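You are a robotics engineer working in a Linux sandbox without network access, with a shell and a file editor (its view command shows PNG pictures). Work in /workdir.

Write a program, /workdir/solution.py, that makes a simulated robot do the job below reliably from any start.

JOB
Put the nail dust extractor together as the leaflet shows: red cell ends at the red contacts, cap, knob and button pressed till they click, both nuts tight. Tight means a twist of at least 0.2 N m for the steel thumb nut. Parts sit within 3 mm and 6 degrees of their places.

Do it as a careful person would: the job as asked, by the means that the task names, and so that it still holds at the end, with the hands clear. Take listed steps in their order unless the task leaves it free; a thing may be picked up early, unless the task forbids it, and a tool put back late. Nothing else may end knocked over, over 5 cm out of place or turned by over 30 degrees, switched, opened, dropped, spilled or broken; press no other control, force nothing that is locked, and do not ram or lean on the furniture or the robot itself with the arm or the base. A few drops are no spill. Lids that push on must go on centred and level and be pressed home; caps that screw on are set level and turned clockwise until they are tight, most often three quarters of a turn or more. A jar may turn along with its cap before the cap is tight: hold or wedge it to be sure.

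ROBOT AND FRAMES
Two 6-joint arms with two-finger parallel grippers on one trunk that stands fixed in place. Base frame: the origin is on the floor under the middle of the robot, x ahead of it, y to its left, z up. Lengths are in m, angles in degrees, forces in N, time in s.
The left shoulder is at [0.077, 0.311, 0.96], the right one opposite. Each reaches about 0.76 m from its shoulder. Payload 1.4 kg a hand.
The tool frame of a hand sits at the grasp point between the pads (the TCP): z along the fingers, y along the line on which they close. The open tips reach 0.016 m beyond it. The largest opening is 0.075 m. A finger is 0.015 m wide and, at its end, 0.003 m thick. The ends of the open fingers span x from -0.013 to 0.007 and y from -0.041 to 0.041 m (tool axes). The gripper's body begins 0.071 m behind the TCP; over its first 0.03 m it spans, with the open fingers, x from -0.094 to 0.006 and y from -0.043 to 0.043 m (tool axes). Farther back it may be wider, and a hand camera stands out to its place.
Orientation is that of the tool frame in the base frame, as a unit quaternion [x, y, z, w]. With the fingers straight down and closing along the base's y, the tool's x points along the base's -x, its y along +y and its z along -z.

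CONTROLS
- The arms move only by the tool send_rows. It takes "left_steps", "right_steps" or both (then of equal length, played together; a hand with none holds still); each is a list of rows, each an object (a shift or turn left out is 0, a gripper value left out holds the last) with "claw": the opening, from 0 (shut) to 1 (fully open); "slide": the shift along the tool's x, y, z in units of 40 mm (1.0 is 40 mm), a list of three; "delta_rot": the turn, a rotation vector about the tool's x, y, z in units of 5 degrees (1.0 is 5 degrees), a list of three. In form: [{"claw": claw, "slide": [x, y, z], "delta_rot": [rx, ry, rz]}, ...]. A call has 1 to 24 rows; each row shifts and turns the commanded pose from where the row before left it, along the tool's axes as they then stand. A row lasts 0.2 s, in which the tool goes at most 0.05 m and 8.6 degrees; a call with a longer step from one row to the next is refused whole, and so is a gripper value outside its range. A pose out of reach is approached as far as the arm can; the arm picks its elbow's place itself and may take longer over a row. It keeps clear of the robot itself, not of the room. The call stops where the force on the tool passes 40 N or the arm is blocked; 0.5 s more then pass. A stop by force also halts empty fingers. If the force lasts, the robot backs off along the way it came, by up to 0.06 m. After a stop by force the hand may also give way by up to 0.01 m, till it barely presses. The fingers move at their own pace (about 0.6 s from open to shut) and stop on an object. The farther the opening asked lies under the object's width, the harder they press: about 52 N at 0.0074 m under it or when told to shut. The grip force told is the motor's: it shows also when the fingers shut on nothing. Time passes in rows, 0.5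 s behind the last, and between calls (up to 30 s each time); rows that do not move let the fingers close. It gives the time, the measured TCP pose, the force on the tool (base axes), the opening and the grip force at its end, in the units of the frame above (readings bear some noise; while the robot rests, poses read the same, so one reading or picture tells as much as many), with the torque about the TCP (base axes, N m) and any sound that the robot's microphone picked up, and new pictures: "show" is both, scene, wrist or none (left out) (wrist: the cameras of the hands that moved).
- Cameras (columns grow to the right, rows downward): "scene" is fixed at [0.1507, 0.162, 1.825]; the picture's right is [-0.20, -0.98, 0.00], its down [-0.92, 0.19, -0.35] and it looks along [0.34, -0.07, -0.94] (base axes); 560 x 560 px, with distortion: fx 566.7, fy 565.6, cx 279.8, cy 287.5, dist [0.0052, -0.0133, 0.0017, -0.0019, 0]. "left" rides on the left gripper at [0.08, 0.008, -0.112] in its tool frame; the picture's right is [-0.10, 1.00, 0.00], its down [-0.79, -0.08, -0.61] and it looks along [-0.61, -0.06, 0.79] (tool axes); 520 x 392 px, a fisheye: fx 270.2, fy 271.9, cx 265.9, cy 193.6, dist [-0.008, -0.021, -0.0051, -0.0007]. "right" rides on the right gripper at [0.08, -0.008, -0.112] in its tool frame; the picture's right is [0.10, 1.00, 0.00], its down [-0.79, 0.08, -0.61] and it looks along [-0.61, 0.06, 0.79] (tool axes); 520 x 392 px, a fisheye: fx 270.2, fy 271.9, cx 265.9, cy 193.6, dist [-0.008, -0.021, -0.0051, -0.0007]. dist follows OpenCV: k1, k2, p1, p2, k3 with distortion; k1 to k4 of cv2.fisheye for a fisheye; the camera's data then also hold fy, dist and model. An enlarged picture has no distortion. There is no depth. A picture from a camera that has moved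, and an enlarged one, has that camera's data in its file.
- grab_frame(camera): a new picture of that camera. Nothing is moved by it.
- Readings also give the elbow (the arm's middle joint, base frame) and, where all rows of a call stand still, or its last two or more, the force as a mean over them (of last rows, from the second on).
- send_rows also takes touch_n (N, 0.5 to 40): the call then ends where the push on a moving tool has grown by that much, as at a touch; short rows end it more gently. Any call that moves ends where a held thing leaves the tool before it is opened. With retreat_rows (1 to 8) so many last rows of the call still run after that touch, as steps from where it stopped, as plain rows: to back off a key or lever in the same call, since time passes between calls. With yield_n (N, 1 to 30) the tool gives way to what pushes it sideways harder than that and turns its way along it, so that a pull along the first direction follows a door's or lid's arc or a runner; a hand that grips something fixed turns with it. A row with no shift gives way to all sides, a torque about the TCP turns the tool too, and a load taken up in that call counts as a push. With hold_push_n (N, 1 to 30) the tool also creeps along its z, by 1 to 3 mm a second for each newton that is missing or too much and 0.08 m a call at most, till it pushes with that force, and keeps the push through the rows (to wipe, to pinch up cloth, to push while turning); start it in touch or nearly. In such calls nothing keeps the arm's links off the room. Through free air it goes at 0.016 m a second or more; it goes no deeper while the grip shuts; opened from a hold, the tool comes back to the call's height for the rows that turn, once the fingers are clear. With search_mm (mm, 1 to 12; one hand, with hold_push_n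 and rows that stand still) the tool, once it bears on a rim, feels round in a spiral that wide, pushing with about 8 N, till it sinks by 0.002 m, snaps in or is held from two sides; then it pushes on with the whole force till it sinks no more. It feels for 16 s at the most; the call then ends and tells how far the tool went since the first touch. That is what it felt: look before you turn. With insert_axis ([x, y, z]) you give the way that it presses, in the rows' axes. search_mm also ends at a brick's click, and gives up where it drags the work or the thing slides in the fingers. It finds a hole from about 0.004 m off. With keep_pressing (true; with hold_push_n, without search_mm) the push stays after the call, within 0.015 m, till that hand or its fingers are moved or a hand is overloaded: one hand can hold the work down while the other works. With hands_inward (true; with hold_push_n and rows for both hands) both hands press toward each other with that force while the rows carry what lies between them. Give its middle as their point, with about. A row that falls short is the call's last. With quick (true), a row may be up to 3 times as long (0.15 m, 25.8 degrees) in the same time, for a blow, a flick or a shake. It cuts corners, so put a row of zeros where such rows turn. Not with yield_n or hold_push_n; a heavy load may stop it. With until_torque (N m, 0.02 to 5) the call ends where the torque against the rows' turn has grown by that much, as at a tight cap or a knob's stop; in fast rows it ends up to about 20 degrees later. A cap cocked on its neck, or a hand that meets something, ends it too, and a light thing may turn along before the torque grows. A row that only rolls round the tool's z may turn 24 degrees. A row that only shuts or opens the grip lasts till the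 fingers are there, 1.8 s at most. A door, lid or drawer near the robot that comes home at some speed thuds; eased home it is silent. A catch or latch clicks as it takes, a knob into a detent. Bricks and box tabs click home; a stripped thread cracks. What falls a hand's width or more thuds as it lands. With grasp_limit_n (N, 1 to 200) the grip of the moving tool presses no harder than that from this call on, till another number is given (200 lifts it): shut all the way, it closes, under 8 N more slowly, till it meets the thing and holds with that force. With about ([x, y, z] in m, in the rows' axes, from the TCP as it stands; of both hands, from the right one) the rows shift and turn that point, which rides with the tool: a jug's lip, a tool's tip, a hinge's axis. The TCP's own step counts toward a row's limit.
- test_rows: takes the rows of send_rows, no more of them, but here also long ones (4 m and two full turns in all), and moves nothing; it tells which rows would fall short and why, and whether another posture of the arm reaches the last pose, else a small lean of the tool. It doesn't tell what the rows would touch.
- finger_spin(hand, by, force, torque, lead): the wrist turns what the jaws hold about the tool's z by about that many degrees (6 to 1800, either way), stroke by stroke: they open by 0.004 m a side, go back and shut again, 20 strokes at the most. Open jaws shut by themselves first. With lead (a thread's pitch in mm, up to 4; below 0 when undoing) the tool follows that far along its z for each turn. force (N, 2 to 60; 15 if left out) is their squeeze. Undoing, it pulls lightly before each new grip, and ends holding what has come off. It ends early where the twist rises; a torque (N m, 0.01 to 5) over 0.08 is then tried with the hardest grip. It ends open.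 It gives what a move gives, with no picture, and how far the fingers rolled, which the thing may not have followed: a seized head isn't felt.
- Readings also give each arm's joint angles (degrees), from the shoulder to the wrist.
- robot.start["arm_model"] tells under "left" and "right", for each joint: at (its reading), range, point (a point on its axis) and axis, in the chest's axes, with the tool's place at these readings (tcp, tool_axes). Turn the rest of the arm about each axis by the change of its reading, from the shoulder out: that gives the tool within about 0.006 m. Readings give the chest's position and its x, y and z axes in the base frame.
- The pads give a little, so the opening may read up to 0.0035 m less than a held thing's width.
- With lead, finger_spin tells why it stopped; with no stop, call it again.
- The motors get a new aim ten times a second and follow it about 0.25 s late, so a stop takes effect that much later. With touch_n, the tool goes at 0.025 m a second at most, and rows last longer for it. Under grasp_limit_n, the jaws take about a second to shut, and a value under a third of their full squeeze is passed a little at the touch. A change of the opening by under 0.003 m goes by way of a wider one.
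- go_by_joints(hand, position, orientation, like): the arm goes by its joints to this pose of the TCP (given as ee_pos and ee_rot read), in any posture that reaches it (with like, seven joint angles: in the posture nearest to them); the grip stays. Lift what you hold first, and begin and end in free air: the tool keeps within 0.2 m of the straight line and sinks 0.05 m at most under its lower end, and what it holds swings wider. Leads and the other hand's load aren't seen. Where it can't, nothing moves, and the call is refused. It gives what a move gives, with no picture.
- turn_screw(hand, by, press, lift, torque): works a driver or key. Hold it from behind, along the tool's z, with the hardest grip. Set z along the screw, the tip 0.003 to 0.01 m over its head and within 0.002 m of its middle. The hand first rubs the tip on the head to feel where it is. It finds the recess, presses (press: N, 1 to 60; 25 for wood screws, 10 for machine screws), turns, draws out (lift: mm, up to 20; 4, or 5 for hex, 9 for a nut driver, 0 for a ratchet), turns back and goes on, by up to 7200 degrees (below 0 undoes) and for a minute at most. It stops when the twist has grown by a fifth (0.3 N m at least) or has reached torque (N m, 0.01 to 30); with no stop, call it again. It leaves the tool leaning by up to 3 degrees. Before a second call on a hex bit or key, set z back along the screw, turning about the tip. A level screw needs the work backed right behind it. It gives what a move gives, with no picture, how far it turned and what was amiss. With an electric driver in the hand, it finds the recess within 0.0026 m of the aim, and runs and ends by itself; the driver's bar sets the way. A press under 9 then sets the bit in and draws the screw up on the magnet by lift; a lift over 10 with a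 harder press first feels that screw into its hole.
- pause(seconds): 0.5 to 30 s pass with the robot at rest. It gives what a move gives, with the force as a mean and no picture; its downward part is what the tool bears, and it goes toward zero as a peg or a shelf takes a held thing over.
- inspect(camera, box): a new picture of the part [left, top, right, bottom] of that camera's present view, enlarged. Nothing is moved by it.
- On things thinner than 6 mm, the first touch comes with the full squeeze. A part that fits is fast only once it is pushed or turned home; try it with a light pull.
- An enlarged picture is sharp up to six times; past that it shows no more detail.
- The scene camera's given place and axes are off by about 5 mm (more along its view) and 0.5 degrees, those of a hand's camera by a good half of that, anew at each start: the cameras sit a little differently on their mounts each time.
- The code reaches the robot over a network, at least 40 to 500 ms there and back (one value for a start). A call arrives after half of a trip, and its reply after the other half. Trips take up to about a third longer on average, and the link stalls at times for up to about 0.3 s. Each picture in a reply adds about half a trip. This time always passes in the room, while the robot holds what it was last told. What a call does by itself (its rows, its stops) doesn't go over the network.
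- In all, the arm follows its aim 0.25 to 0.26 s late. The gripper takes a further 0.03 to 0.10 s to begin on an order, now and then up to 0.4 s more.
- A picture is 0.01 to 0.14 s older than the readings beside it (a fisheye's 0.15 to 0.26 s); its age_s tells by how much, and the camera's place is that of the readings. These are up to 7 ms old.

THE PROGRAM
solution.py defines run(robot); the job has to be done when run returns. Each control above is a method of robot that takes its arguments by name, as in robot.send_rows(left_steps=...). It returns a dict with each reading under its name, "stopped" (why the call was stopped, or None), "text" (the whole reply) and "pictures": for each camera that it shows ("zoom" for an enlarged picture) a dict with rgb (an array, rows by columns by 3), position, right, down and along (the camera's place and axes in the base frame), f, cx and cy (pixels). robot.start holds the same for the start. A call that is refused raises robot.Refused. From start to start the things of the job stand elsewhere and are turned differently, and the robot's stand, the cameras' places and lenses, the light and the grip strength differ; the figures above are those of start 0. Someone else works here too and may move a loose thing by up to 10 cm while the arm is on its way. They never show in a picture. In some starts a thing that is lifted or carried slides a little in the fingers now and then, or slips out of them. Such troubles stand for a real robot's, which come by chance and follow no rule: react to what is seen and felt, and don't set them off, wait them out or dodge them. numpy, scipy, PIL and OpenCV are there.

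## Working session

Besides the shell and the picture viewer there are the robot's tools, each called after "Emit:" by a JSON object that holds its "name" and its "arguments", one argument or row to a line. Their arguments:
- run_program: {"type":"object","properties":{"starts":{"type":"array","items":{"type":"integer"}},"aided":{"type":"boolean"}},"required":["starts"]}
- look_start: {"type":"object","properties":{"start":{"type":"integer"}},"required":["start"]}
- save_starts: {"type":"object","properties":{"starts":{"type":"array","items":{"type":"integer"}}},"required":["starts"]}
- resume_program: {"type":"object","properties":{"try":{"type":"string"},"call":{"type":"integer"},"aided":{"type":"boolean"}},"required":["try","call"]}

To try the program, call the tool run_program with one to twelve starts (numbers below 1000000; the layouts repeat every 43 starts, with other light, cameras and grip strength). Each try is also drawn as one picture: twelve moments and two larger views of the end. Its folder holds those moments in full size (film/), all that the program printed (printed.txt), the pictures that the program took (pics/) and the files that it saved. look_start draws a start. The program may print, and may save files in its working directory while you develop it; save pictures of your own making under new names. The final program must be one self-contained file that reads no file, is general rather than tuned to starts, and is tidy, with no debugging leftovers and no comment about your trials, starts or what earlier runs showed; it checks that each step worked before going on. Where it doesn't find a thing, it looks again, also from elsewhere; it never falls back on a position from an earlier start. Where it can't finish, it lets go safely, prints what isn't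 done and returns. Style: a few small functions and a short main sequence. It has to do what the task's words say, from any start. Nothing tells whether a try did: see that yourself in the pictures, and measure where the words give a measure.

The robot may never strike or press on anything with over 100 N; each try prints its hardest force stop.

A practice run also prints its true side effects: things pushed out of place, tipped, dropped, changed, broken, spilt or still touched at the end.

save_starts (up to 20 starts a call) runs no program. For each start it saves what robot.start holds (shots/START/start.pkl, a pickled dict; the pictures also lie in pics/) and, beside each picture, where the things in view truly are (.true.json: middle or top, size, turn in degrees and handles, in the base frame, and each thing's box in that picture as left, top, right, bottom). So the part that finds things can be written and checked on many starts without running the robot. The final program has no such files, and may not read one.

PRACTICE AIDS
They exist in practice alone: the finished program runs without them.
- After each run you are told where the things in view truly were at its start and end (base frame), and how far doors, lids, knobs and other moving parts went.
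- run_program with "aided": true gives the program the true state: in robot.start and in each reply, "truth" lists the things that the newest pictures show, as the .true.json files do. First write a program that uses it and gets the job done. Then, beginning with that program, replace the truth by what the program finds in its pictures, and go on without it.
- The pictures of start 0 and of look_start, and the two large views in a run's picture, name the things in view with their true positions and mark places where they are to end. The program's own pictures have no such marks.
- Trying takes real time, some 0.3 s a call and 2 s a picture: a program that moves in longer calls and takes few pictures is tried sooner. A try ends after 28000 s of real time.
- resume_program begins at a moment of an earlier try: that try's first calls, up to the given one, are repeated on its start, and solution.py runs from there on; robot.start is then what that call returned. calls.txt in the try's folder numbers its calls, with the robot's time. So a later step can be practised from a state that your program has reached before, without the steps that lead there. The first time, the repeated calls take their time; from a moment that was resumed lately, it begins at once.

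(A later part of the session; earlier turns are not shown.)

Emit:
{"name": "run_program", "arguments": {
  "starts": [0,1,2,3,4,5,6,7,8,9,10,11]
}}

```text
start 0: the program ran to its end; ended at 71 s after 26 calls; force stops 0; side effects: none; picture: runs/018_start0/film.png
truly, at the start (base frame, m): extractor housing middle [0.563, 0.02, 0.798], turned -90.0 degrees; fan motor middle [0.507, 0.464, 0.763], turned 16.0 degrees; fan wheel middle [0.481, 0.273, 0.755], turned -85.0 degrees; battery cell middle [0.5, -0.195, 0.753], turned -90.0 degrees; battery cell middle [0.392, -0.144, 0.75], turned -42.0 degrees; wrist rest middle [0.409, -0.317, 0.767], turned 50.0 degrees; filter frame middle [0.626, 0.233, 0.756], turned -90.0 degrees; pleated filter middle [0.651, 0.393, 0.754], turned -178.0 degrees; pleated filter middle [0.668, -0.342, 0.754], turned -66.0 degrees; copper grille middle [0.625, -0.178, 0.758], turned -13.0 degrees; rubber washer middle [0.367, 0.261, 0.744], turned -148.0 degrees; rubber washer middle [0.378, 0.003, 0.744], turned -142.0 degrees; yellow fan cap middle [0.518, 0.188, 0.752], turned 90.0 degrees; speed knob middle [0.451, 0.182, 0.754], turned -73.0 degrees; power button middle [0.394, 0.216, 0.747], turned 108.0 degrees; steel thumb nut middle [0.5, -0.115, 0.752], turned 90.0 degrees
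truly, at the end (base frame, m): extractor housing middle [0.563, 0.02, 0.798], turned -90.0 degrees; fan motor middle [0.507, 0.464, 0.763], turned 16.0 degrees; fan wheel middle [0.481, 0.273, 0.755], turned -85.0 degrees; battery cell middle [0.5, -0.195, 0.753], turned -90.0 degrees; battery cell middle [0.392, -0.144, 0.75], turned -42.0 degrees; wrist rest middle [0.409, -0.317, 0.767], turned 50.0 degrees; filter frame middle [0.626, 0.233, 0.756], turned -90.0 degrees; pleated filter middle [0.651, 0.393, 0.754], turned -178.0 degrees; pleated filter middle [0.668, -0.342, 0.754], turned -66.0 degrees; copper grille middle [0.625, -0.178, 0.758], turned -13.0 degrees; rubber washer middle [0.367, 0.261, 0.744], turned -148.0 degrees; rubber washer middle [0.378, 0.003, 0.744], turned -142.0 degrees; yellow fan cap middle [0.518, 0.188, 0.752], turned 90.0 degrees; speed knob middle [0.451, 0.182, 0.754], turned -73.0 degrees; power button middle [0.394, 0.216, 0.747], turned 108.0 degrees; steel thumb nut middle [0.5, -0.115, 0.752], turned 90.0 degrees

start 1: the program ran to its end; ended at 113 s after 40 calls; force stops 0; side effects: none; picture: runs/018_start1/film.png
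truly, at the start (base frame, m): extractor housing middle [0.473, -0.018, 0.798], turned -89.0 degrees; fan motor middle [0.341, 0.217, 0.769], turned -79.0 degrees; fan wheel middle [0.372, 0.311, 0.755], turned -89.0 degrees; battery cell middle [0.396, -0.28, 0.753], turned 94.0 degrees; battery cell middle [0.309, -0.199, 0.751], turned -175.0 degrees; wrist rest middle [0.354, -0.432, 0.765], turned 77.0 degrees; filter frame middle [0.532, 0.196, 0.756], turned -89.0 degrees; pleated filter middle [0.601, 0.37, 0.754], turned 82.0 degrees; pleated filter middle [0.644, -0.394, 0.752], turned -85.0 degrees; copper grille middle [0.539, -0.23, 0.758], turned -89.0 degrees; rubber washer middle [0.546, 0.308, 0.75], turned 22.0 degrees; rubber washer middle [0.448, 0.335, 0.75], turned -68.0 degrees; yellow fan cap middle [0.423, 0.169, 0.752], turned 179.0 degrees; speed knob middle [0.38, 0.148, 0.754], turned 91.0 degrees; power button middle [0.252, 0.202, 0.747], turned -13.0 degrees; steel thumb nut middle [0.436, -0.139, 0.752], turned 34.0 degrees
truly, at the end (base frame, m): extractor housing middle [0.473, -0.018, 0.798], turned -89.0 degrees; fan motor middle [0.341, 0.217, 0.769], turned -79.0 degrees; fan wheel middle [0.372, 0.311, 0.755], turned -89.0 degrees; battery cell middle [0.396, -0.28, 0.753], turned 94.0 degrees; battery cell middle [0.309, -0.199, 0.751], turned -175.0 degrees; wrist rest middle [0.354, -0.432, 0.765], turned 77.0 degrees; filter frame middle [0.532, 0.196, 0.756], turned -89.0 degrees; pleated filter middle [0.601, 0.37, 0.754], turned 82.0 degrees; pleated filter middle [0.644, -0.394, 0.752], turned -85.0 degrees; copper grille middle [0.539, -0.23, 0.758], turned -89.0 degrees; rubber washer middle [0.546, 0.308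, 0.75], turned 22.0 degrees; rubber washer middle [0.448, 0.335, 0.75], turned -68.0 degrees; yellow fan cap middle [0.423, 0.169, 0.752], turned 179.0 degrees; speed knob middle [0.38, 0.148, 0.754], turned 91.0 degrees; power button middle [0.252, 0.202, 0.747], turned -13.0 degrees; steel thumb nut middle [0.436, -0.139, 0.752], turned 34.0 degrees

start 2: the program ran to its end; ended at 115 s after 82 calls; force stops 0; side effects: none; picture: runs/018_start2/film.png
truly, at the start (base frame, m): extractor housing middle [0.413, 0.07, 0.798], turned -90.0 degrees; fan motor middle [0.239, 0.134, 0.767], turned -63.0 degrees; fan wheel middle [0.347, 0.457, 0.755], turned -84.0 degrees; battery cell middle [0.35, -0.145, 0.753], turned -90.0 degrees; battery cell middle [0.203, -0.153, 0.747], turned -116.0 degrees; wrist rest middle [0.312, -0.28, 0.767], turned 96.0 degrees; filter frame middle [0.476, 0.283, 0.756], turned -90.0 degrees; pleated filter middle [0.539, 0.466, 0.753], turned -55.0 degrees; pleated filter middle [0.458, -0.367, 0.751], turned -142.0 degrees; copper grille middle [0.476, -0.143, 0.758], turned -90.0 degrees; rubber washer middle [0.324, 0.365, 0.75], turned 10.0 degrees; rubber washer middle [0.296, -0.1, 0.75], turned -171.0 degrees; yellow fan cap middle [0.385, 0.188, 0.752], turned -1.0 degrees; speed knob middle [0.368, 0.284, 0.754], turned 1.0 degrees; power button middle [0.269, 0.271, 0.753], turned -143.0 degrees; steel thumb nut middle [0.357, -0.056, 0.752], turned 41.0 degrees
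truly, at the end (base frame, m): extractor housing middle [0.413, 0.07, 0.798], turned -90.0 degrees; fan motor middle [0.239, 0.134, 0.767], turned -63.0 degrees; fan wheel middle [0.347, 0.457, 0.755], turned -84.0 degrees; battery cell middle [0.35, -0.145, 0.753], turned -90.0 degrees; battery cell middle [0.203, -0.153, 0.747], turned -116.0 degrees; wrist rest middle [0.312, -0.28, 0.767], turned 96.0 degrees; filter frame middle [0.476, 0.283, 0.756], turned -90.0 degrees; pleated filter middle [0.539, 0.466, 0.753], turned -55.0 degrees; pleated filter middle [0.458, -0.367, 0.751], turned -142.0 degrees; copper grille middle [0.476, -0.143, 0.758], turned -90.0 degrees; rubber washer middle [0.324, 0.365, 0.75], turned 10.0 degrees; rubber washer middle [0.296, -0.1, 0.75], turned -171.0 degrees; yellow fan cap middle [0.385, 0.188, 0.752], turned -1.0 degrees; speed knob middle [0.368, 0.284, 0.754], turned 1.0 degrees; power button middle [0.269, 0.271, 0.753], turned -143.0 degrees; steel thumb nut middle [0.357, -0.056, 0.752], turned 41.0 degrees

start 3: the program ran to its end; ended at 128 s after 40 calls; force stops 0; side effects: none; picture: runs/018_start3/film.png
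truly, at the start (base frame, m): extractor housing middle [0.53, -0.058, 0.798], turned -90.0 degrees; fan motor middle [0.607, 0.462, 0.763], turned 122.0 degrees; fan wheel middle [0.37, 0.339, 0.754], turned 152.0 degrees; battery cell middle [0.515, -0.256, 0.753], turned 91.0 degrees; battery cell middle [0.307, -0.318, 0.747], turned -72.0 degrees; wrist rest middle [0.421, -0.478, 0.765], turned 26.0 degrees; filter frame middle [0.593, 0.155, 0.756], turned -90.0 degrees; pleated filter middle [0.596, 0.298, 0.754], turned -90.0 degrees; pleated filter middle [0.627, -0.485, 0.752], turned -171.0 degrees; copper grille middle [0.593, -0.271, 0.758], turned -90.0 degrees; rubber washer middle [0.401, -0.178, 0.75], turned -92.0 degrees; rubber washer middle [0.434, -0.24, 0.75], turned 58.0 degrees; yellow fan cap middle [0.455, 0.149, 0.752], turned -13.0 degrees; speed knob middle [0.44, 0.11, 0.754], turned 90.0 degrees; power button middle [0.345, 0.194, 0.747], turned -171.0 degrees; steel thumb nut middle [0.467, -0.193, 0.752], turned 90.0 degrees
truly, at the end (base frame, m): extractor housing middle [0.53, -0.058, 0.798], turned -90.0 degrees; fan motor middle [0.607, 0.462, 0.763], turned 122.0 degrees; fan wheel middle [0.37, 0.339, 0.754], turned 152.0 degrees; battery cell middle [0.515, -0.256, 0.753], turned 91.0 degrees; battery cell middle [0.307, -0.318, 0.747], turned -72.0 degrees; wrist rest middle [0.421, -0.478, 0.765], turned 26.0 degrees; filter frame middle [0.593, 0.155, 0.756], turned -90.0 degrees; pleated filter middle [0.596, 0.298, 0.754], turned -90.0 degrees; pleated filter middle [0.627, -0.485, 0.752], turned -171.0 degrees; copper grille middle [0.593, -0.271, 0.758], turned -90.0 degrees; rubber washer middle [0.401,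 -0.178, 0.75], turned -92.0 degrees; rubber washer middle [0.434, -0.24, 0.75], turned 58.0 degrees; yellow fan cap middle [0.455, 0.149, 0.752], turned -13.0 degrees; speed knob middle [0.44, 0.11, 0.754], turned 90.0 degrees; power button middle [0.345, 0.194, 0.747], turned -171.0 degrees; steel thumb nut middle [0.467, -0.193, 0.752], turned 90.0 degrees

start 4: the program ran to its end; ended at 115 s after 40 calls; force stops 0; side effects: none; picture: runs/018_start4/film.png
truly, at the start (base frame, m): extractor housing middle [0.413, -0.08, 0.798], turned -90.0 degrees; fan motor middle [0.239, 0.03, 0.767], turned -139.0 degrees; fan wheel middle [0.292, 0.293, 0.755], turned -47.0 degrees; battery cell middle [0.335, -0.264, 0.753], turned -156.0 degrees; battery cell middle [0.228, -0.298, 0.747], turned -107.0 degrees; wrist rest middle [0.318, -0.41, 0.767], turned -90.0 degrees; filter frame middle [0.476, 0.133, 0.756], turned -90.0 degrees; pleated filter middle [0.454, 0.402, 0.748], turned 67.0 degrees; pleated filter middle [0.423, -0.492, 0.751], turned -87.0 degrees; copper grille middle [0.476, -0.293, 0.758], turned -90.0 degrees; rubber washer middle [0.217, 0.159, 0.744], turned 179.0 degrees; rubber washer middle [0.365, 0.144, 0.75], turned -53.0 degrees; yellow fan cap middle [0.368, 0.088, 0.752], turned 90.0 degrees; speed knob middle [0.321, 0.121, 0.754], turned 30.0 degrees; power button middle [0.271, 0.176, 0.753], turned -77.0 degrees; steel thumb nut middle [0.373, -0.213, 0.752], turned -125.0 degrees
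truly, at the end (base frame, m): extractor housing middle [0.413, -0.08, 0.798], turned -90.0 degrees; fan motor middle [0.239, 0.03, 0.767], turned -139.0 degrees; fan wheel middle [0.292, 0.293, 0.755], turned -47.0 degrees; battery cell middle [0.335, -0.264, 0.753], turned -156.0 degrees; battery cell middle [0.228, -0.298, 0.747], turned -107.0 degrees; wrist rest middle [0.318, -0.41, 0.767], turned -90.0 degrees; filter frame middle [0.476, 0.133, 0.756], turned -90.0 degrees; pleated filter middle [0.454, 0.402, 0.748], turned 67.0 degrees; pleated filter middle [0.423, -0.492, 0.751], turned -87.0 degrees; copper grille middle [0.476, -0.293, 0.758], turned -90.0 degrees; rubber washer middle [0.217, 0.159, 0.744], turned 179.0 degrees; rubber washer middle [0.365, 0.144, 0.75], turned -53.0 degrees; yellow fan cap middle [0.368, 0.088, 0.752], turned 90.0 degrees; speed knob middle [0.321, 0.121, 0.754], turned 30.0 degrees; power button middle [0.271, 0.176, 0.753], turned -77.0 degrees; steel thumb nut middle [0.373, -0.213, 0.752], turned -125.0 degrees

start 5: the program ran to its end; ended at 114 s after 40 calls; force stops 0; side effects: none; picture: runs/018_start5/film.png
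truly, at the start (base frame, m): extractor housing middle [0.513, 0.02, 0.798], turned -90.0 degrees; fan motor middle [0.319, 0.26, 0.763], turned 95.0 degrees; fan wheel middle [0.457, 0.415, 0.754], turned 21.0 degrees; battery cell middle [0.45, -0.195, 0.753], turned -90.0 degrees; battery cell middle [0.381, -0.247, 0.753], turned -56.0 degrees; wrist rest middle [0.353, -0.355, 0.766], turned 42.0 degrees; filter frame middle [0.576, 0.233, 0.756], turned -90.0 degrees; pleated filter middle [0.608, 0.441, 0.752], turned -54.0 degrees; pleated filter middle [0.535, -0.358, 0.754], turned -40.0 degrees; copper grille middle [0.582, -0.164, 0.758], turned 8.0 degrees; rubber washer middle [0.327, -0.099, 0.744], turned -164.0 degrees; rubber washer middle [0.662, 0.095, 0.748], turned 26.0 degrees; yellow fan cap middle [0.45, 0.128, 0.752], turned -97.0 degrees; speed knob middle [0.384, 0.134, 0.754], turned 156.0 degrees; power button middle [0.336, 0.146, 0.747], turned -155.0 degrees; steel thumb nut middle [0.435, -0.105, 0.752], turned 150.0 degrees
truly, at the end (base frame, m): extractor housing middle [0.513, 0.02, 0.798], turned -90.0 degrees; fan motor middle [0.319, 0.26, 0.763], turned 95.0 degrees; fan wheel middle [0.457, 0.415, 0.754], turned 21.0 degrees; battery cell middle [0.45, -0.195, 0.753], turned -90.0 degrees; battery cell middle [0.381, -0.247, 0.753], turned -56.0 degrees; wrist rest middle [0.353, -0.355, 0.766], turned 42.0 degrees; filter frame middle [0.576, 0.233, 0.756], turned -90.0 degrees; pleated filter middle [0.608, 0.441, 0.752], turned -54.0 degrees; pleated filter middle [0.535, -0.358, 0.754], turned -40.0 degrees; copper grille middle [0.582, -0.164, 0.758], turned 8.0 degrees; rubber washer middle [0.327, -0.099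, 0.744], turned -164.0 degrees; rubber washer middle [0.662, 0.095, 0.748], turned 26.0 degrees; yellow fan cap middle [0.45, 0.128, 0.752], turned -97.0 degrees; speed knob middle [0.384, 0.134, 0.754], turned 156.0 degrees; power button middle [0.336, 0.146, 0.747], turned -155.0 degrees; steel thumb nut middle [0.435, -0.105, 0.752], turned 150.0 degrees

start 6: the program ran to its end; ended at 81 s after 40 calls; force stops 0; side effects: none; picture: runs/018_start6/film.png
truly, at the start (base frame, m): extractor housing middle [0.463, 0.07, 0.798], turned -90.0 degrees; fan motor middle [0.283, 0.07, 0.766], turned -25.0 degrees; fan wheel middle [0.369, 0.49, 0.75], turned 7.0 degrees; battery cell middle [0.414, -0.196, 0.753], turned 16.0 degrees; battery cell middle [0.27, -0.108, 0.747], turned 139.0 degrees; wrist rest middle [0.343, -0.297, 0.767], turned -64.0 degrees; filter frame middle [0.526, 0.283, 0.756], turned -90.0 degrees; pleated filter middle [0.572, 0.498, 0.752], turned 133.0 degrees; pleated filter middle [0.513, -0.326, 0.753], turned 42.0 degrees; copper grille middle [0.526, -0.143, 0.758], turned -90.0 degrees; rubber washer middle [0.342, 0.309, 0.75], turned -84.0 degrees; rubber washer middle [0.405, 0.33, 0.75], turned 124.0 degrees; yellow fan cap middle [0.388, 0.204, 0.752], turned -179.0 degrees; speed knob middle [0.37, 0.258, 0.754], turned 44.0 degrees; power button middle [0.279, 0.165, 0.747], turned -173.0 degrees; steel thumb nut middle [0.423, -0.067, 0.752], turned 180.0 degrees
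truly, at the end (base frame, m): extractor housing middle [0.463, 0.07, 0.798], turned -90.0 degrees; fan motor middle [0.283, 0.07, 0.766], turned -25.0 degrees; fan wheel middle [0.369, 0.49, 0.75], turned 7.0 degrees; battery cell middle [0.414, -0.196, 0.753], turned 16.0 degrees; battery cell middle [0.27, -0.108, 0.747], turned 139.0 degrees; wrist rest middle [0.343, -0.297, 0.767], turned -64.0 degrees; filter frame middle [0.526, 0.283, 0.756], turned -90.0 degrees; pleated filter middle [0.572, 0.498, 0.752], turned 133.0 degrees; pleated filter middle [0.513, -0.326, 0.753], turned 42.0 degrees; copper grille middle [0.526, -0.143, 0.758], turned -90.0 degrees; rubber washer middle [0.342, 0.309, 0.75], turned -84.0 degrees; rubber washer middle [0.405, 0.33, 0.75], turned 124.0 degrees; yellow fan cap middle [0.388, 0.204, 0.752], turned -179.0 degrees; speed knob middle [0.37, 0.258, 0.754], turned 44.0 degrees; power button middle [0.279, 0.165, 0.747], turned -173.0 degrees; steel thumb nut middle [0.423, -0.067, 0.752], turned 180.0 degrees

start 7: the program ran to its end; ended at 74 s after 68 calls; force stops 0; side effects: none; picture: runs/018_start7/film.png
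truly, at the start (base frame, m): extractor housing middle [0.469, 0.033, 0.798], turned -90.0 degrees; fan motor middle [0.291, 0.006, 0.766], turned 8.0 degrees; fan wheel middle [0.366, 0.393, 0.755], turned -156.0 degrees; battery cell middle [0.406, -0.182, 0.753], turned -90.0 degrees; battery cell middle [0.349, -0.182, 0.753], turned -90.0 degrees; wrist rest middle [0.307, -0.264, 0.766], turned 178.0 degrees; filter frame middle [0.532, 0.246, 0.756], turned -90.0 degrees; pleated filter middle [0.58, 0.456, 0.748], turned -87.0 degrees; pleated filter middle [0.488, -0.368, 0.753], turned 123.0 degrees; copper grille middle [0.546, -0.196, 0.758], turned -87.0 degrees; rubber washer middle [0.273, 0.067, 0.744], turned -4.0 degrees; rubber washer middle [0.282, -0.068, 0.744], turned -154.0 degrees; yellow fan cap middle [0.424, 0.201, 0.752], turned 90.0 degrees; speed knob middle [0.379, 0.201, 0.754], turned 90.0 degrees; power button middle [0.324, 0.238, 0.753], turned -170.0 degrees; steel thumb nut middle [0.406, -0.123, 0.752], turned 147.0 degrees
truly, at the end (base frame, m): extractor housing middle [0.469, 0.033, 0.798], turned -90.0 degrees; fan motor middle [0.291, 0.006, 0.766], turned 8.0 degrees; fan wheel middle [0.366, 0.393, 0.755], turned -156.0 degrees; battery cell middle [0.406, -0.182, 0.753], turned -90.0 degrees; battery cell middle [0.349, -0.182, 0.753], turned -90.0 degrees; wrist rest middle [0.307, -0.264, 0.766], turned 178.0 degrees; filter frame middle [0.532, 0.246, 0.756], turned -90.0 degrees; pleated filter middle [0.58, 0.456, 0.748], turned -87.0 degrees; pleated filter middle [0.488, -0.368, 0.753], turned 123.0 degrees; copper grille middle [0.546, -0.196, 0.758], turned -87.0 degrees; rubber washer middle [0.273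, 0.067, 0.744], turned -4.0 degrees; rubber washer middle [0.282, -0.068, 0.744], turned -154.0 degrees; yellow fan cap middle [0.424, 0.201, 0.752], turned 90.0 degrees; speed knob middle [0.379, 0.201, 0.754], turned 90.0 degrees; power button middle [0.324, 0.238, 0.753], turned -170.0 degrees; steel thumb nut middle [0.406, -0.123, 0.752], turned 147.0 degrees

start 8: the program ran to its end; ended at 123 s after 40 calls; force stops 0; side effects: none; picture: runs/018_start8/film.png
truly, at the start (base frame, m): extractor housing middle [0.463, 0.07, 0.798], turned -90.0 degrees; fan motor middle [0.281, 0.15, 0.766], turned -120.0 degrees; fan wheel middle [0.364, 0.44, 0.755], turned -168.0 degrees; battery cell middle [0.407, -0.194, 0.753], turned 72.0 degrees; battery cell middle [0.31, -0.125, 0.753], turned -33.0 degrees; wrist rest middle [0.368, -0.288, 0.767], turned -21.0 degrees; filter frame middle [0.526, 0.283, 0.756], turned -90.0 degrees; pleated filter middle [0.588, 0.468, 0.753], turned -168.0 degrees; pleated filter middle [0.559, -0.314, 0.754], turned -74.0 degrees; copper grille middle [0.549, -0.149, 0.758], turned -91.0 degrees; rubber washer middle [0.423, 0.324, 0.75], turned 44.0 degrees; rubber washer middle [0.267, -0.017, 0.744], turned -4.0 degrees; yellow fan cap middle [0.418, 0.238, 0.752], turned 90.0 degrees; speed knob middle [0.373, 0.238, 0.754], turned 90.0 degrees; power button middle [0.296, 0.239, 0.747], turned 30.0 degrees; steel thumb nut middle [0.349, -0.043, 0.752], turned -11.0 degrees
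truly, at the end (base frame, m): extractor housing middle [0.463, 0.07, 0.798], turned -90.0 degrees; fan motor middle [0.281, 0.15, 0.766], turned -120.0 degrees; fan wheel middle [0.364, 0.44, 0.755], turned -168.0 degrees; battery cell middle [0.407, -0.194, 0.753], turned 72.0 degrees; battery cell middle [0.31, -0.125, 0.753], turned -33.0 degrees; wrist rest middle [0.368, -0.288, 0.767], turned -21.0 degrees; filter frame middle [0.526, 0.283, 0.756], turned -90.0 degrees; pleated filter middle [0.588, 0.468, 0.753], turned -168.0 degrees; pleated filter middle [0.559, -0.314, 0.754], turned -74.0 degrees; copper grille middle [0.549, -0.149, 0.758], turned -91.0 degrees; rubber washer middle [0.423, 0.324, 0.75], turned 44.0 degrees; rubber washer middle [0.267, -0.017, 0.744], turned -4.0 degrees; yellow fan cap middle [0.418, 0.238, 0.752], turned 90.0 degrees; speed knob middle [0.373, 0.238, 0.754], turned 90.0 degrees; power button middle [0.296, 0.239, 0.747], turned 30.0 degrees; steel thumb nut middle [0.349, -0.043, 0.752], turned -11.0 degrees

start 9: the program ran to its end; ended at 117 s after 40 calls; force stops 0; side effects: none; picture: runs/018_start9/film.png
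truly, at the start (base frame, m): extractor housing middle [0.413, -0.03, 0.798], turned -90.0 degrees; fan motor middle [0.387, 0.449, 0.763], turned 22.0 degrees; fan wheel middle [0.318, 0.301, 0.755], turned -90.0 degrees; battery cell middle [0.35, -0.245, 0.753], turned -90.0 degrees; battery cell middle [0.301, -0.28, 0.753], turned -158.0 degrees; wrist rest middle [0.306, -0.499, 0.761], turned 7.0 degrees; filter frame middle [0.476, 0.183, 0.756], turned -90.0 degrees; pleated filter middle [0.503, 0.362, 0.754], turned -42.0 degrees; pleated filter middle [0.51, -0.403, 0.754], turned 174.0 degrees; copper grille middle [0.476, -0.243, 0.758], turned -90.0 degrees; rubber washer middle [0.259, -0.206, 0.75], turned -65.0 degrees; rubber washer middle [0.285, 0.134, 0.75], turned -91.0 degrees; yellow fan cap middle [0.368, 0.138, 0.752], turned 90.0 degrees; speed knob middle [0.345, 0.089, 0.754], turned 106.0 degrees; power button middle [0.298, 0.215, 0.753], turned -24.0 degrees; steel thumb nut middle [0.35, -0.165, 0.752], turned 90.0 degrees
truly, at the end (base frame, m): extractor housing middle [0.413, -0.03, 0.798], turned -90.0 degrees; fan motor middle [0.387, 0.449, 0.763], turned 22.0 degrees; fan wheel middle [0.318, 0.301, 0.755], turned -90.0 degrees; battery cell middle [0.35, -0.245, 0.753], turned -90.0 degrees; battery cell middle [0.301, -0.28, 0.753], turned -158.0 degrees; wrist rest middle [0.306, -0.499, 0.761], turned 7.0 degrees; filter frame middle [0.476, 0.183, 0.756], turned -90.0 degrees; pleated filter middle [0.503, 0.362, 0.754], turned -42.0 degrees; pleated filter middle [0.51, -0.403, 0.754], turned 174.0 degrees; copper grille middle [0.476, -0.243, 0.758], turned -90.0 degrees; rubber washer middle [0.259, -0.206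, 0.75], turned -65.0 degrees; rubber washer middle [0.285, 0.134, 0.75], turned -91.0 degrees; yellow fan cap middle [0.368, 0.138, 0.752], turned 90.0 degrees; speed knob middle [0.345, 0.089, 0.754], turned 106.0 degrees; power button middle [0.298, 0.215, 0.753], turned -24.0 degrees; steel thumb nut middle [0.35, -0.165, 0.752], turned 90.0 degrees

start 10: the program ran to its end; ended at 88 s after 40 calls; force stops 0; side effects: none; picture: runs/018_start10/film.png
truly, at the start (base frame, m): extractor housing middle [0.363, 0.02, 0.798], turned -90.0 degrees; fan motor middle [0.357, 0.362, 0.769], turned 24.0 degrees; fan wheel middle [0.202, 0.306, 0.754], turned 100.0 degrees; battery cell middle [0.306, -0.264, 0.753], turned -118.0 degrees; battery cell middle [0.264, -0.2, 0.753], turned -86.0 degrees; wrist rest middle [0.218, -0.35, 0.765], turned -57.0 degrees; filter frame middle [0.426, 0.233, 0.756], turned -90.0 degrees; pleated filter middle [0.457, 0.451, 0.752], turned 35.0 degrees; pleated filter middle [0.372, -0.33, 0.754], turned -91.0 degrees; copper grille middle [0.426, -0.193, 0.758], turned -90.0 degrees; rubber washer middle [0.25, 0.496, 0.744], turned -75.0 degrees; rubber washer middle [0.352, 0.496, 0.744], turned -109.0 degrees; yellow fan cap middle [0.329, 0.227, 0.752], turned 11.0 degrees; speed knob middle [0.282, 0.142, 0.754], turned -14.0 degrees; power button middle [0.184, 0.118, 0.747], turned 177.0 degrees; steel thumb nut middle [0.321, -0.148, 0.752], turned 152.0 degrees
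truly, at the end (base frame, m): extractor housing middle [0.363, 0.02, 0.798], turned -90.0 degrees; fan motor middle [0.357, 0.362, 0.769], turned 24.0 degrees; fan wheel middle [0.202, 0.306, 0.754], turned 100.0 degrees; battery cell middle [0.306, -0.264, 0.753], turned -118.0 degrees; battery cell middle [0.264, -0.2, 0.753], turned -86.0 degrees; wrist rest middle [0.218, -0.35, 0.765], turned -57.0 degrees; filter frame middle [0.426, 0.233, 0.756], turned -90.0 degrees; pleated filter middle [0.457, 0.451, 0.752], turned 35.0 degrees; pleated filter middle [0.372, -0.33, 0.754], turned -91.0 degrees; copper grille middle [0.426, -0.193, 0.758], turned -90.0 degrees; rubber washer middle [0.25, 0.496, 0.744], turned -75.0 degrees; rubber washer middle [0.352, 0.496, 0.744], turned -109.0 degrees; yellow fan cap middle [0.329, 0.227, 0.752], turned 11.0 degrees; speed knob middle [0.282, 0.142, 0.754], turned -14.0 degrees; power button middle [0.184, 0.118, 0.747], turned 177.0 degrees; steel thumb nut middle [0.321, -0.148, 0.752], turned 152.0 degrees

start 11: the program ran to its end; ended at 83 s after 40 calls; force stops 0; side effects: none; picture: runs/018_start11/film.png
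truly, at the start (base frame, m): extractor housing middle [0.367, 0.07, 0.798], turned -92.0 degrees; fan motor middle [0.456, 0.54, 0.763], turned 80.0 degrees; fan wheel middle [0.335, 0.426, 0.755], turned -156.0 degrees; battery cell middle [0.4, -0.145, 0.753], turned -90.0 degrees; battery cell middle [0.274, -0.152, 0.747], turned 6.0 degrees; wrist rest middle [0.366, -0.358, 0.764], turned -153.0 degrees; filter frame middle [0.526, 0.283, 0.756], turned -90.0 degrees; pleated filter middle [0.576, 0.496, 0.752], turned -30.0 degrees; pleated filter middle [0.557, -0.352, 0.751], turned 80.0 degrees; copper grille middle [0.526, -0.143, 0.758], turned -90.0 degrees; rubber washer middle [0.279, 0.319, 0.744], turned 22.0 degrees; rubber washer middle [0.276, -0.098, 0.744], turned 173.0 degrees; yellow fan cap middle [0.416, 0.273, 0.752], turned 32.0 degrees; speed knob middle [0.366, 0.243, 0.754], turned -126.0 degrees; power button middle [0.333, 0.327, 0.753], turned -67.0 degrees; steel thumb nut middle [0.4, -0.065, 0.752], turned 90.0 degrees
truly, at the end (base frame, m): extractor housing middle [0.367, 0.07, 0.798], turned -92.0 degrees; fan motor middle [0.456, 0.54, 0.763], turned 80.0 degrees; fan wheel middle [0.335, 0.426, 0.755], turned -156.0 degrees; battery cell middle [0.4, -0.145, 0.753], turned -90.0 degrees; battery cell middle [0.274, -0.152, 0.747], turned 6.0 degrees; wrist rest middle [0.366, -0.358, 0.764], turned -153.0 degrees; filter frame middle [0.526, 0.283, 0.756], turned -90.0 degrees; pleated filter middle [0.576, 0.496, 0.752], turned -30.0 degrees; pleated filter middle [0.557, -0.352, 0.751], turned 80.0 degrees; copper grille middle [0.526, -0.143, 0.758], turned -90.0 degrees; rubber washer middle [0.279, 0.319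, 0.744], turned 22.0 degrees; rubber washer middle [0.276, -0.098, 0.744], turned 173.0 degrees; yellow fan cap middle [0.416, 0.273, 0.752], turned 32.0 degrees; speed knob middle [0.366, 0.243, 0.754], turned -126.0 degrees; power button middle [0.333, 0.327, 0.753], turned -67.0 degrees; steel thumb nut middle [0.4, -0.065, 0.752], turned 90.0 degrees
```

Emit:
{"name": "run_program", "arguments": {
  "starts": [12,13,14,15,16,17]
}}

```text
start 12: the program ran to its end; ended at 55 s after 20 calls; force stops 0; side effects: none; picture: runs/019_start12/film.png
truly, at the start (base frame, m): extractor housing middle [0.563, 0.12, 0.798], turned -90.0 degrees; fan motor middle [0.539, 0.578, 0.763], turned 78.0 degrees; fan wheel middle [0.449, 0.439, 0.755], turned -43.0 degrees; battery cell middle [0.5, -0.095, 0.753], turned -90.0 degrees; battery cell middle [0.432, -0.144, 0.753], turned -98.0 degrees; wrist rest middle [0.482, -0.243, 0.767], turned -6.0 degrees; filter frame middle [0.626, 0.333, 0.756], turned -90.0 degrees; pleated filter middle [0.69, 0.542, 0.751], turned -120.0 degrees; pleated filter middle [0.639, -0.268, 0.754], turned 108.0 degrees; copper grille middle [0.621, -0.072, 0.758], turned -168.0 degrees; rubber washer middle [0.385, 0.282, 0.744], turned -161.0 degrees; rubber washer middle [0.44, 0.323, 0.75], turned -173.0 degrees; yellow fan cap middle [0.518, 0.288, 0.752], turned 90.0 degrees; speed knob middle [0.494, 0.24, 0.754], turned -114.0 degrees; power button middle [0.38, 0.076, 0.747], turned -45.0 degrees; steel thumb nut middle [0.484, -0.031, 0.752], turned 166.0 degrees
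truly, at the end (base frame, m): extractor housing middle [0.563, 0.12, 0.798], turned -90.0 degrees; fan motor middle [0.539, 0.578, 0.763], turned 78.0 degrees; fan wheel middle [0.449, 0.439, 0.755], turned -43.0 degrees; battery cell middle [0.5, -0.095, 0.753], turned -90.0 degrees; battery cell middle [0.432, -0.144, 0.753], turned -98.0 degrees; wrist rest middle [0.482, -0.243, 0.767], turned -6.0 degrees; filter frame middle [0.626, 0.333, 0.756], turned -90.0 degrees; pleated filter middle [0.69, 0.542, 0.751], turned -120.0 degrees; pleated filter middle [0.639, -0.268, 0.754], turned 108.0 degrees; copper grille middle [0.621, -0.072, 0.758], turned -168.0 degrees; rubber washer middle [0.385, 0.282, 0.744], turned -161.0 degrees; rubber washer middle [0.44, 0.323, 0.75], turned -173.0 degrees; yellow fan cap middle [0.518, 0.288, 0.752], turned 90.0 degrees; speed knob middle [0.494, 0.24, 0.754], turned -114.0 degrees; power button middle [0.38, 0.076, 0.747], turned -45.0 degrees; steel thumb nut middle [0.484, -0.031, 0.752], turned 166.0 degrees

start 13: the program ran to its end; ended at 60 s after 20 calls; force stops 0; side effects: none; picture: runs/019_start13/film.png
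truly, at the start (base frame, m): extractor housing middle [0.413, -0.03, 0.798], turned -90.0 degrees; fan motor middle [0.226, 0.131, 0.763], turned 98.0 degrees; fan wheel middle [0.282, 0.366, 0.754], turned 2.0 degrees; battery cell middle [0.364, -0.252, 0.753], turned -26.0 degrees; battery cell middle [0.241, -0.227, 0.75], turned -148.0 degrees; wrist rest middle [0.302, -0.374, 0.767], turned 5.0 degrees; filter frame middle [0.476, 0.183, 0.756], turned -90.0 degrees; pleated filter middle [0.497, 0.383, 0.752], turned 18.0 degrees; pleated filter middle [0.545, -0.439, 0.752], turned 87.0 degrees; copper grille middle [0.476, -0.243, 0.758], turned -90.0 degrees; rubber washer middle [0.248, 0.027, 0.747], turned 130.0 degrees; rubber washer middle [0.332, 0.092, 0.75], turned -62.0 degrees; yellow fan cap middle [0.379, 0.172, 0.752], turned 84.0 degrees; speed knob middle [0.299, 0.155, 0.754], turned -109.0 degrees; power button middle [0.262, 0.205, 0.753], turned -88.0 degrees; steel thumb nut middle [0.35, -0.165, 0.752], turned 90.0 degrees
truly, at the end (base frame, m): extractor housing middle [0.413, -0.03, 0.798], turned -90.0 degrees; fan motor middle [0.226, 0.131, 0.763], turned 98.0 degrees; fan wheel middle [0.282, 0.366, 0.754], turned 2.0 degrees; battery cell middle [0.364, -0.252, 0.753], turned -26.0 degrees; battery cell middle [0.241, -0.227, 0.75], turned -148.0 degrees; wrist rest middle [0.302, -0.374, 0.767], turned 5.0 degrees; filter frame middle [0.476, 0.183, 0.756], turned -90.0 degrees; pleated filter middle [0.497, 0.383, 0.752], turned 18.0 degrees; pleated filter middle [0.545, -0.439, 0.752], turned 87.0 degrees; copper grille middle [0.476, -0.243, 0.758], turned -90.0 degrees; rubber washer middle [0.248, 0.027, 0.747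], turned 130.0 degrees; rubber washer middle [0.332, 0.092, 0.75], turned -62.0 degrees; yellow fan cap middle [0.379, 0.172, 0.752], turned 84.0 degrees; speed knob middle [0.299, 0.155, 0.754], turned -109.0 degrees; power button middle [0.262, 0.205, 0.753], turned -88.0 degrees; steel thumb nut middle [0.35, -0.165, 0.752], turned 90.0 degrees

start 14: the program ran to its end; ended at 58 s after 20 calls; force stops 0; side effects: none; picture: runs/019_start14/film.png
truly, at the start (base frame, m): extractor housing middle [0.463, 0.07, 0.798], turned -90.0 degrees; fan motor middle [0.278, 0.322, 0.763], turned 118.0 degrees; fan wheel middle [0.327, 0.523, 0.749], turned 157.0 degrees; battery cell middle [0.4, -0.145, 0.753], turned -90.0 degrees; battery cell middle [0.299, -0.135, 0.751], turned 12.0 degrees; wrist rest middle [0.408, -0.345, 0.764], turned -2.0 degrees; filter frame middle [0.526, 0.283, 0.756], turned -90.0 degrees; pleated filter middle [0.497, 0.494, 0.752], turned -23.0 degrees; pleated filter middle [0.606, -0.304, 0.754], turned 123.0 degrees; copper grille middle [0.526, -0.143, 0.758], turned -90.0 degrees; rubber washer middle [0.259, -0.02, 0.744], turned -114.0 degrees; rubber washer middle [0.318, -0.075, 0.75], turned -31.0 degrees; yellow fan cap middle [0.418, 0.238, 0.752], turned 90.0 degrees; speed knob middle [0.373, 0.238, 0.754], turned 90.0 degrees; power button middle [0.275, 0.268, 0.747], turned 98.0 degrees; steel thumb nut middle [0.409, -0.067, 0.752], turned 21.0 degrees
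truly, at the end (base frame, m): extractor housing middle [0.463, 0.07, 0.798], turned -90.0 degrees; fan motor middle [0.278, 0.322, 0.763], turned 118.0 degrees; fan wheel middle [0.327, 0.523, 0.749], turned 157.0 degrees; battery cell middle [0.4, -0.145, 0.753], turned -90.0 degrees; battery cell middle [0.299, -0.135, 0.751], turned 12.0 degrees; wrist rest middle [0.408, -0.345, 0.764], turned -2.0 degrees; filter frame middle [0.526, 0.283, 0.756], turned -90.0 degrees; pleated filter middle [0.497, 0.494, 0.752], turned -23.0 degrees; pleated filter middle [0.606, -0.304, 0.754], turned 123.0 degrees; copper grille middle [0.526, -0.143, 0.758], turned -90.0 degrees; rubber washer middle [0.259, -0.02, 0.744], turned -114.0 degrees; rubber washer middle [0.318, -0.075, 0.75], turned -31.0 degrees; yellow fan cap middle [0.418, 0.238, 0.752], turned 90.0 degrees; speed knob middle [0.373, 0.238, 0.754], turned 90.0 degrees; power button middle [0.275, 0.268, 0.747], turned 98.0 degrees; steel thumb nut middle [0.409, -0.067, 0.752], turned 21.0 degrees

start 15: the program ran to its end; ended at 60 s after 20 calls; force stops 0; side effects: none; picture: runs/019_start15/film.png
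truly, at the start (base frame, m): extractor housing middle [0.52, -0.005, 0.798], turned -91.0 degrees; fan motor middle [0.334, 0.291, 0.763], turned 3.0 degrees; fan wheel middle [0.437, 0.413, 0.75], turned -177.0 degrees; battery cell middle [0.454, -0.219, 0.753], turned -91.0 degrees; battery cell middle [0.376, -0.244, 0.753], turned -48.0 degrees; wrist rest middle [0.668, -0.394, 0.765], turned 1.0 degrees; filter frame middle [0.586, 0.207, 0.756], turned -91.0 degrees; pleated filter middle [0.625, 0.405, 0.752], turned -48.0 degrees; pleated filter middle [0.53, -0.407, 0.753], turned -108.0 degrees; copper grille middle [0.571, -0.2, 0.758], turned 79.0 degrees; rubber washer middle [0.34, -0.03, 0.744], turned -148.0 degrees; rubber washer middle [0.488, 0.222, 0.75], turned 109.0 degrees; yellow fan cap middle [0.483, 0.12, 0.752], turned 136.0 degrees; speed knob middle [0.417, 0.204, 0.754], turned 31.0 degrees; power button middle [0.334, 0.125, 0.747], turned -120.0 degrees; steel thumb nut middle [0.456, -0.139, 0.752], turned 89.0 degrees
truly, at the end (base frame, m): extractor housing middle [0.52, -0.005, 0.798], turned -91.0 degrees; fan motor middle [0.334, 0.291, 0.763], turned 3.0 degrees; fan wheel middle [0.437, 0.413, 0.75], turned -177.0 degrees; battery cell middle [0.454, -0.219, 0.753], turned -91.0 degrees; battery cell middle [0.376, -0.244, 0.753], turned -48.0 degrees; wrist rest middle [0.668, -0.394, 0.765], turned 1.0 degrees; filter frame middle [0.586, 0.207, 0.756], turned -91.0 degrees; pleated filter middle [0.625, 0.405, 0.752], turned -48.0 degrees; pleated filter middle [0.53, -0.407, 0.753], turned -108.0 degrees; copper grille middle [0.571, -0.2, 0.758], turned 79.0 degrees; rubber washer middle [0.34, -0.03, 0.744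], turned -148.0 degrees; rubber washer middle [0.488, 0.222, 0.75], turned 109.0 degrees; yellow fan cap middle [0.483, 0.12, 0.752], turned 136.0 degrees; speed knob middle [0.417, 0.204, 0.754], turned 31.0 degrees; power button middle [0.334, 0.125, 0.747], turned -120.0 degrees; steel thumb nut middle [0.456, -0.139, 0.752], turned 89.0 degrees

start 16: the program ran to its end; ended at 65 s after 62 calls; force stops 0; side effects: none; picture: runs/019_start16/film.png
truly, at the start (base frame, m): extractor housing middle [0.413, -0.03, 0.798], turned -90.0 degrees; fan motor middle [0.386, 0.406, 0.763], turned -175.0 degrees; fan wheel middle [0.274, 0.326, 0.755], turned 58.0 degrees; battery cell middle [0.35, -0.245, 0.753], turned -90.0 degrees; battery cell middle [0.239, -0.275, 0.75], turned -29.0 degrees; wrist rest middle [0.289, -0.414, 0.765], turned 165.0 degrees; filter frame middle [0.476, 0.183, 0.756], turned -90.0 degrees; pleated filter middle [0.478, 0.418, 0.751], turned -152.0 degrees; pleated filter middle [0.456, -0.406, 0.754], turned -87.0 degrees; copper grille middle [0.458, -0.218, 0.758], turned -84.0 degrees; rubber washer middle [0.248, -0.003, 0.747], turned -137.0 degrees; rubber washer middle [0.282, 0.142, 0.75], turned 173.0 degrees; yellow fan cap middle [0.43, 0.077, 0.752], turned 90.0 degrees; speed knob middle [0.366, 0.192, 0.754], turned -32.0 degrees; power button middle [0.25, 0.185, 0.75], turned 105.0 degrees; steel thumb nut middle [0.35, -0.165, 0.752], turned 90.0 degrees
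truly, at the end (base frame, m): extractor housing middle [0.413, -0.03, 0.798], turned -90.0 degrees; fan motor middle [0.386, 0.406, 0.763], turned -175.0 degrees; fan wheel middle [0.274, 0.326, 0.755], turned 58.0 degrees; battery cell middle [0.35, -0.245, 0.753], turned -90.0 degrees; battery cell middle [0.239, -0.275, 0.75], turned -29.0 degrees; wrist rest middle [0.289, -0.414, 0.765], turned 165.0 degrees; filter frame middle [0.476, 0.183, 0.756], turned -90.0 degrees; pleated filter middle [0.478, 0.418, 0.751], turned -152.0 degrees; pleated filter middle [0.456, -0.406, 0.754], turned -87.0 degrees; copper grille middle [0.458, -0.218, 0.758], turned -84.0 degrees; rubber washer middle [0.248, -0.003, 0.747], turned -137.0 degrees; rubber washer middle [0.282, 0.142, 0.75], turned 173.0 degrees; yellow fan cap middle [0.43, 0.077, 0.752], turned 90.0 degrees; speed knob middle [0.366, 0.192, 0.754], turned -32.0 degrees; power button middle [0.25, 0.185, 0.75], turned 105.0 degrees; steel thumb nut middle [0.35, -0.165, 0.752], turned 90.0 degrees

start 17: the program ran to its end; ended at 26 s after 20 calls; force stops 0; side effects: none; picture: runs/019_start17/film.png
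truly, at the start (base frame, m): extractor housing middle [0.525, 0.026, 0.798], turned 85.0 degrees; fan motor middle [0.418, 0.245, 0.769], turned -90.0 degrees; fan wheel middle [0.413, 0.424, 0.751], turned 166.0 degrees; battery cell middle [0.461, -0.199, 0.753], turned 138.0 degrees; battery cell middle [0.361, -0.181, 0.753], turned -152.0 degrees; wrist rest middle [0.555, -0.327, 0.767], turned 1.0 degrees; filter frame middle [0.576, 0.233, 0.756], turned -90.0 degrees; pleated filter middle [0.556, 0.395, 0.754], turned -108.0 degrees; pleated filter middle [0.675, -0.359, 0.753], turned -145.0 degrees; copper grille middle [0.576, -0.193, 0.758], turned -90.0 degrees; rubber washer middle [0.32, 0.29, 0.744], turned 171.0 degrees; rubber washer middle [0.359, 0.326, 0.75], turned -91.0 degrees; yellow fan cap middle [0.457, 0.182, 0.752], turned 94.0 degrees; speed knob middle [0.423, 0.188, 0.754], turned 90.0 degrees; power button middle [0.365, 0.081, 0.753], turned 38.0 degrees; steel thumb nut middle [0.45, -0.115, 0.752], turned 90.0 degrees
truly, at the end (base frame, m): extractor housing middle [0.525, 0.026, 0.798], turned 85.0 degrees; fan motor middle [0.418, 0.245, 0.769], turned -90.0 degrees; fan wheel middle [0.413, 0.424, 0.751], turned 166.0 degrees; battery cell middle [0.461, -0.199, 0.753], turned 138.0 degrees; battery cell middle [0.361, -0.181, 0.753], turned -152.0 degrees; wrist rest middle [0.555, -0.327, 0.767], turned 1.0 degrees; filter frame middle [0.576, 0.233, 0.756], turned -90.0 degrees; pleated filter middle [0.556, 0.395, 0.754], turned -108.0 degrees; pleated filter middle [0.675, -0.359, 0.753], turned -145.0 degrees; copper grille middle [0.576, -0.193, 0.758], turned -90.0 degrees; rubber washer middle [0.32,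 0.29, 0.744], turned 171.0 degrees; rubber washer middle [0.359, 0.326, 0.75], turned -91.0 degrees; yellow fan cap middle [0.457, 0.182, 0.752], turned 94.0 degrees; speed knob middle [0.423, 0.188, 0.754], turned 90.0 degrees; power button middle [0.365, 0.081, 0.753], turned 38.0 degrees; steel thumb nut middle [0.45, -0.115, 0.752], turned 90.0 degrees
```

```bash
cd /workdir; grep -h wall runs/018_start0/log.txt runs/019_start12/log.txt; for d in runs/018_start* runs/019_start*; do grep -h -E "DRIFT|TEXT|STOP" $d/log.txt | sed -E 's/ +/ /g' | cut -d' ' -f3- | sed "s/^/${d#*start} /" | cut -c1-170; done | sort -k2,2
```

```text
0|1 wall 1798003555.14
0|1 wall 1798003731.10
1 bigwrist c0 [ 0.04 0.35 -0.27 0.02 -0.12 -0.04] c1-c0 [-0.18 -2.36 3.85 -0.54 0.16 0.16] tool [ 8.76 1.09 -5.07] 106.80
15 bigwrist c0 [-0.14 0.35 0.11 0.06 0.16 0.1 ] c1-c0 [-0.32 -1.2 0.77 0.63 -0.07 0.35] tool [ 3.59 -1.22 -6.27] 53.30
6 bigwrist c0 [ 0.16 -0.55 1.22 -0.49 -0.08 -0.09] c1-c0 [-0.34 -1.54 2.28 -0.53 0.23 0.26] tool [ 3.96 -1.23 -4.26] 50.30
4 lean c0 [ 0.09 0.73 0.16 0.12 0. -0.07] c1-c0 [-0.21 0.29 -0.33 -0.59 -0. 0.35] tool [-2.66 -2.95 1.29] 108.80
9 lean c0 [ 0.11 0.16 0.5 -0.09 -0.06 0.04] c1-c0 [-0.27 0.59 0.15 -0.54 0.22 0.09] tool [ 1.47 -2.64 5.18] 53.80
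10 left hand out of reach, approached as far as the arm can: row 1 (row 1: the arm can't take that pose from this posture; short by 0.001 m and 4.0 degrees)
10 left hand out of reach, approached as far as the arm can: row 1 (row 1: the arm can't take that pose from this posture; short by 0.001 m and 5.0 degrees)
10 left hand out of reach, approached as far as the arm can: row 1 (row 1: the arm can't take that pose from this posture; short by 0.001 m and 5.0 degrees)
10 left hand out of reach, approached as far as the arm can: row 1 (row 1: the arm can't take that pose from this posture; short by 0.001 m and 5.0 degrees)
10 left hand out of reach, approached as far as the arm can: row 1 (row 1: the arm can't take that pose from this posture; short by 0.001 m and 5.0 degrees)
10 left hand out of reach, approached as far as the arm can: row 1 (row 1: the arm can't take that pose from this posture; short by 0.001 m and 5.0 degrees)
10 left hand out of reach, approached as far as the arm can: row 1 (row 1: the arm can't take that pose from this posture; short by 0.001 m and 5.0 degrees)
10 left hand out of reach, approached as far as the arm can: row 1 (row 1: the arm can't take that pose from this posture; short by 0.001 m and 5.0 degrees)
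10 left hand out of reach, approached as far as the arm can: row 1 (row 1: the arm can't take that pose from this posture; short by 0.001 m and 5.0 degrees)
10 left hand out of reach, approached as far as the arm can: row 1 (row 1: the arm can't take that pose from this posture; short by 0.001 m and 5.0 degrees)
10 left hand out of reach, approached as far as the arm can: row 1 (row 1: the arm can't take that pose from this posture; short by 0.002 m and 5.0 degrees)
10 left hand out of reach, approached as far as the arm can: row 6 (row 6: joint 3 at its end (1 is at the shoulder); short by 0.001 m and 4.0 degrees)
12 mend c0 [ 0.02 0.23 0.26 -0.11 -0.06 -0.22] c1-c0 [-0.38 0.38 -0.89 0.66 0.11 0.63] tool [-1.33 -3.19 -1.12] 48.90
2 mend c0 [ 0.01 -0.11 1.15 -0.38 0.04 0.03] c1-c0 [-0.07 1.01 -1.86 1.11 0. 0.06] tool [-1.03 -1.03 0.62] 47.90
9 mend c0 [-0.06 -0.09 0.73 -0.14 0.02 0.04] c1-c0 [-0.04 0.68 -1.92 0.77 0.03 0.08] tool [-4.2 -0.74 -1.91] 110.40
0 none c0 [-0.06 -0.06 1.25 -0.49 0.09 -0.04] c1-c0 [ 0.06 0.41 -1.06 0.52 -0.04 0.1 ] tool [-1.86 0.17 -0.7 ] 8.30
7 none c0 [ 0.1 0.28 0.09 0.01 -0.2 -0.09] c1-c0 [-0. -0.19 0.3 -0.1 0.02 0.05] tool [ 0.42 0.12 -0.35] 68.30
11 rejump c0 [-0.02 0.26 1. -0.04 0.1 0.06] c1-c0 [ 0.01 0.02 -1.4 0.38 -0.1 -0.14] tool [-5.84 -0.25 -4.93] 19.10
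17 rejump c0 [ 0.01 0.37 0.07 -0.07 -0.09 0.04] c1-c0 [0.04 0.03 0.08 0.08 0.02 0.08] tool [0.94 0.39 0.42] 19.60
6 rejump c0 [ 0.03 0.95 -0.96 0.52 -0.08 0.15] c1-c0 [-0.09 -0.98 2.32 -1.21 0.23 -0.14] tool [3.38 0.39 1.12] 75.00
3 roll c0 [-0.03 0.23 0.36 -0.07 0.04 0.05] c1-c0 [-0.09 -1.73 4.17 -2.02 0.15 0.11] tool [7.23 0.45 2.18] 121.10
8 roll c0 [-0.04 0.18 0.52 -0.29 0.06 0.05] c1-c0 [-0.07 -1.98 4.04 -1.84 0.04 0.04] tool [ 6.15 0.59 -0.39] 55.10
11 rounding c0 [ 0.09 0.38 -0.74 0.18 -0.02 0.05] c1-c0 [-0.01 -0.28 1.72 -0.81 -0.03 -0.04] tool [ 4.86 -0.01 4.27] 77.20
4 rounding c0 [-0.06 0.03 0.44 -0.28 0.08 0.11] c1-c0 [ 0.1 0.89 -0.61 0.07 0. -0.2 ] tool [0.77 0.32 4.94] 52.90
0 shift c0 [ 0.03 0.07 0.83 -0.41 0. 0.09] c1-c0 [-0. 0.2 -0.25 0.39 0.02 -0.1 ] tool [1.08 0.22 0.39] 64.50
14 shift c0 [ 0.05 0.3 0.16 -0.01 -0.11 -0.04] c1-c0 [-0.1 0.18 -0.32 0.16 0.14 0.15] tool [-0.76 -0.6 -0.02] 51.80
5 shift c0 [ 0.08 0.35 0.1 0.15 -0.02 0.1 ] c1-c0 [-0.16 -0.8 1.16 -0.88 0.12 -0.16] tool [-0.62 -0.82 -1.79] 50.80
16 single c0 [-0.1 0.4 0.09 0.08 0.01 -0.12] c1-c0 [-0.02 -0.1 0.18 -0.13 -0.04 0.26] tool [ 0.31 -0.45 -0.03] 58.70
2 single c0 [ 0.05 0.1 0.36 -0.13 0.04 -0.03] c1-c0 [-0.13 0.43 -0.28 0.28 0.12 0.03] tool [ 1.63 -0.94 2.02] 108.70
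7 single c0 [ 0.04 0.25 0.51 -0.11 -0.19 0.01] c1-c0 [-0.07 -0.52 0.95 -0.52 0.18 0.05] tool [ 0.8 0.05 -0.5 ] 54.40
10 sink c0 [-0.21 0.15 0.16 0.06 0.06 0.16] c1-c0 [ 0.42 1.59 -2.99 1.27 -0.31 -0.27] tool [-4.3 2.21 1.79] 81.90
13 sink c0 [-0.06 0.34 0.14 0.09 0.07 0.1 ] c1-c0 [ 0.03 0.62 -0.69 -0.04 -0.07 -0.09] tool [-2.34 -0.7 1.99] 53.80
3 sink c0 [ 0.1 0.44 -0.48 -0.03 -0.21 -0.06] c1-c0 [-0.01 0.57 -0.43 0.22 0.1 0.07] tool [ 1.08 -0.11 2.87] 57.10
10 spin c0 [ 0.1 0.18 1. -0.08 -0.09 0.13] c1-c0 [ 0.01 1.39 -1.35 1.59 -1.19 -0.19] tool [ 5.86 -3.14 4.78] 25.20
5 spin c0 [ 0.06 0.34 0.38 -0.07 0.03 0.05] c1-c0 [-0.18 -1.11 1.96 -1.68 0.31 -0.01] tool [-0.9 -0.76 -0.91] 107.30
1 zero c0 [-0.01 0.51 -0.06 0.13 0.04 -0.15] c1-c0 [-0.06 -0.55 1.41 -0.63 0.02 0.26] tool [ 2.79 -0.38 0.91] 50.30
8 zero c0 [ 0.03 0.23 0.2 0.29 -0.02 0.06] c1-c0 [ 0.1 0.12 0.23 -0.4 -0.14 -0.13] tool [0.05 0.25 2.15] 116.20
```

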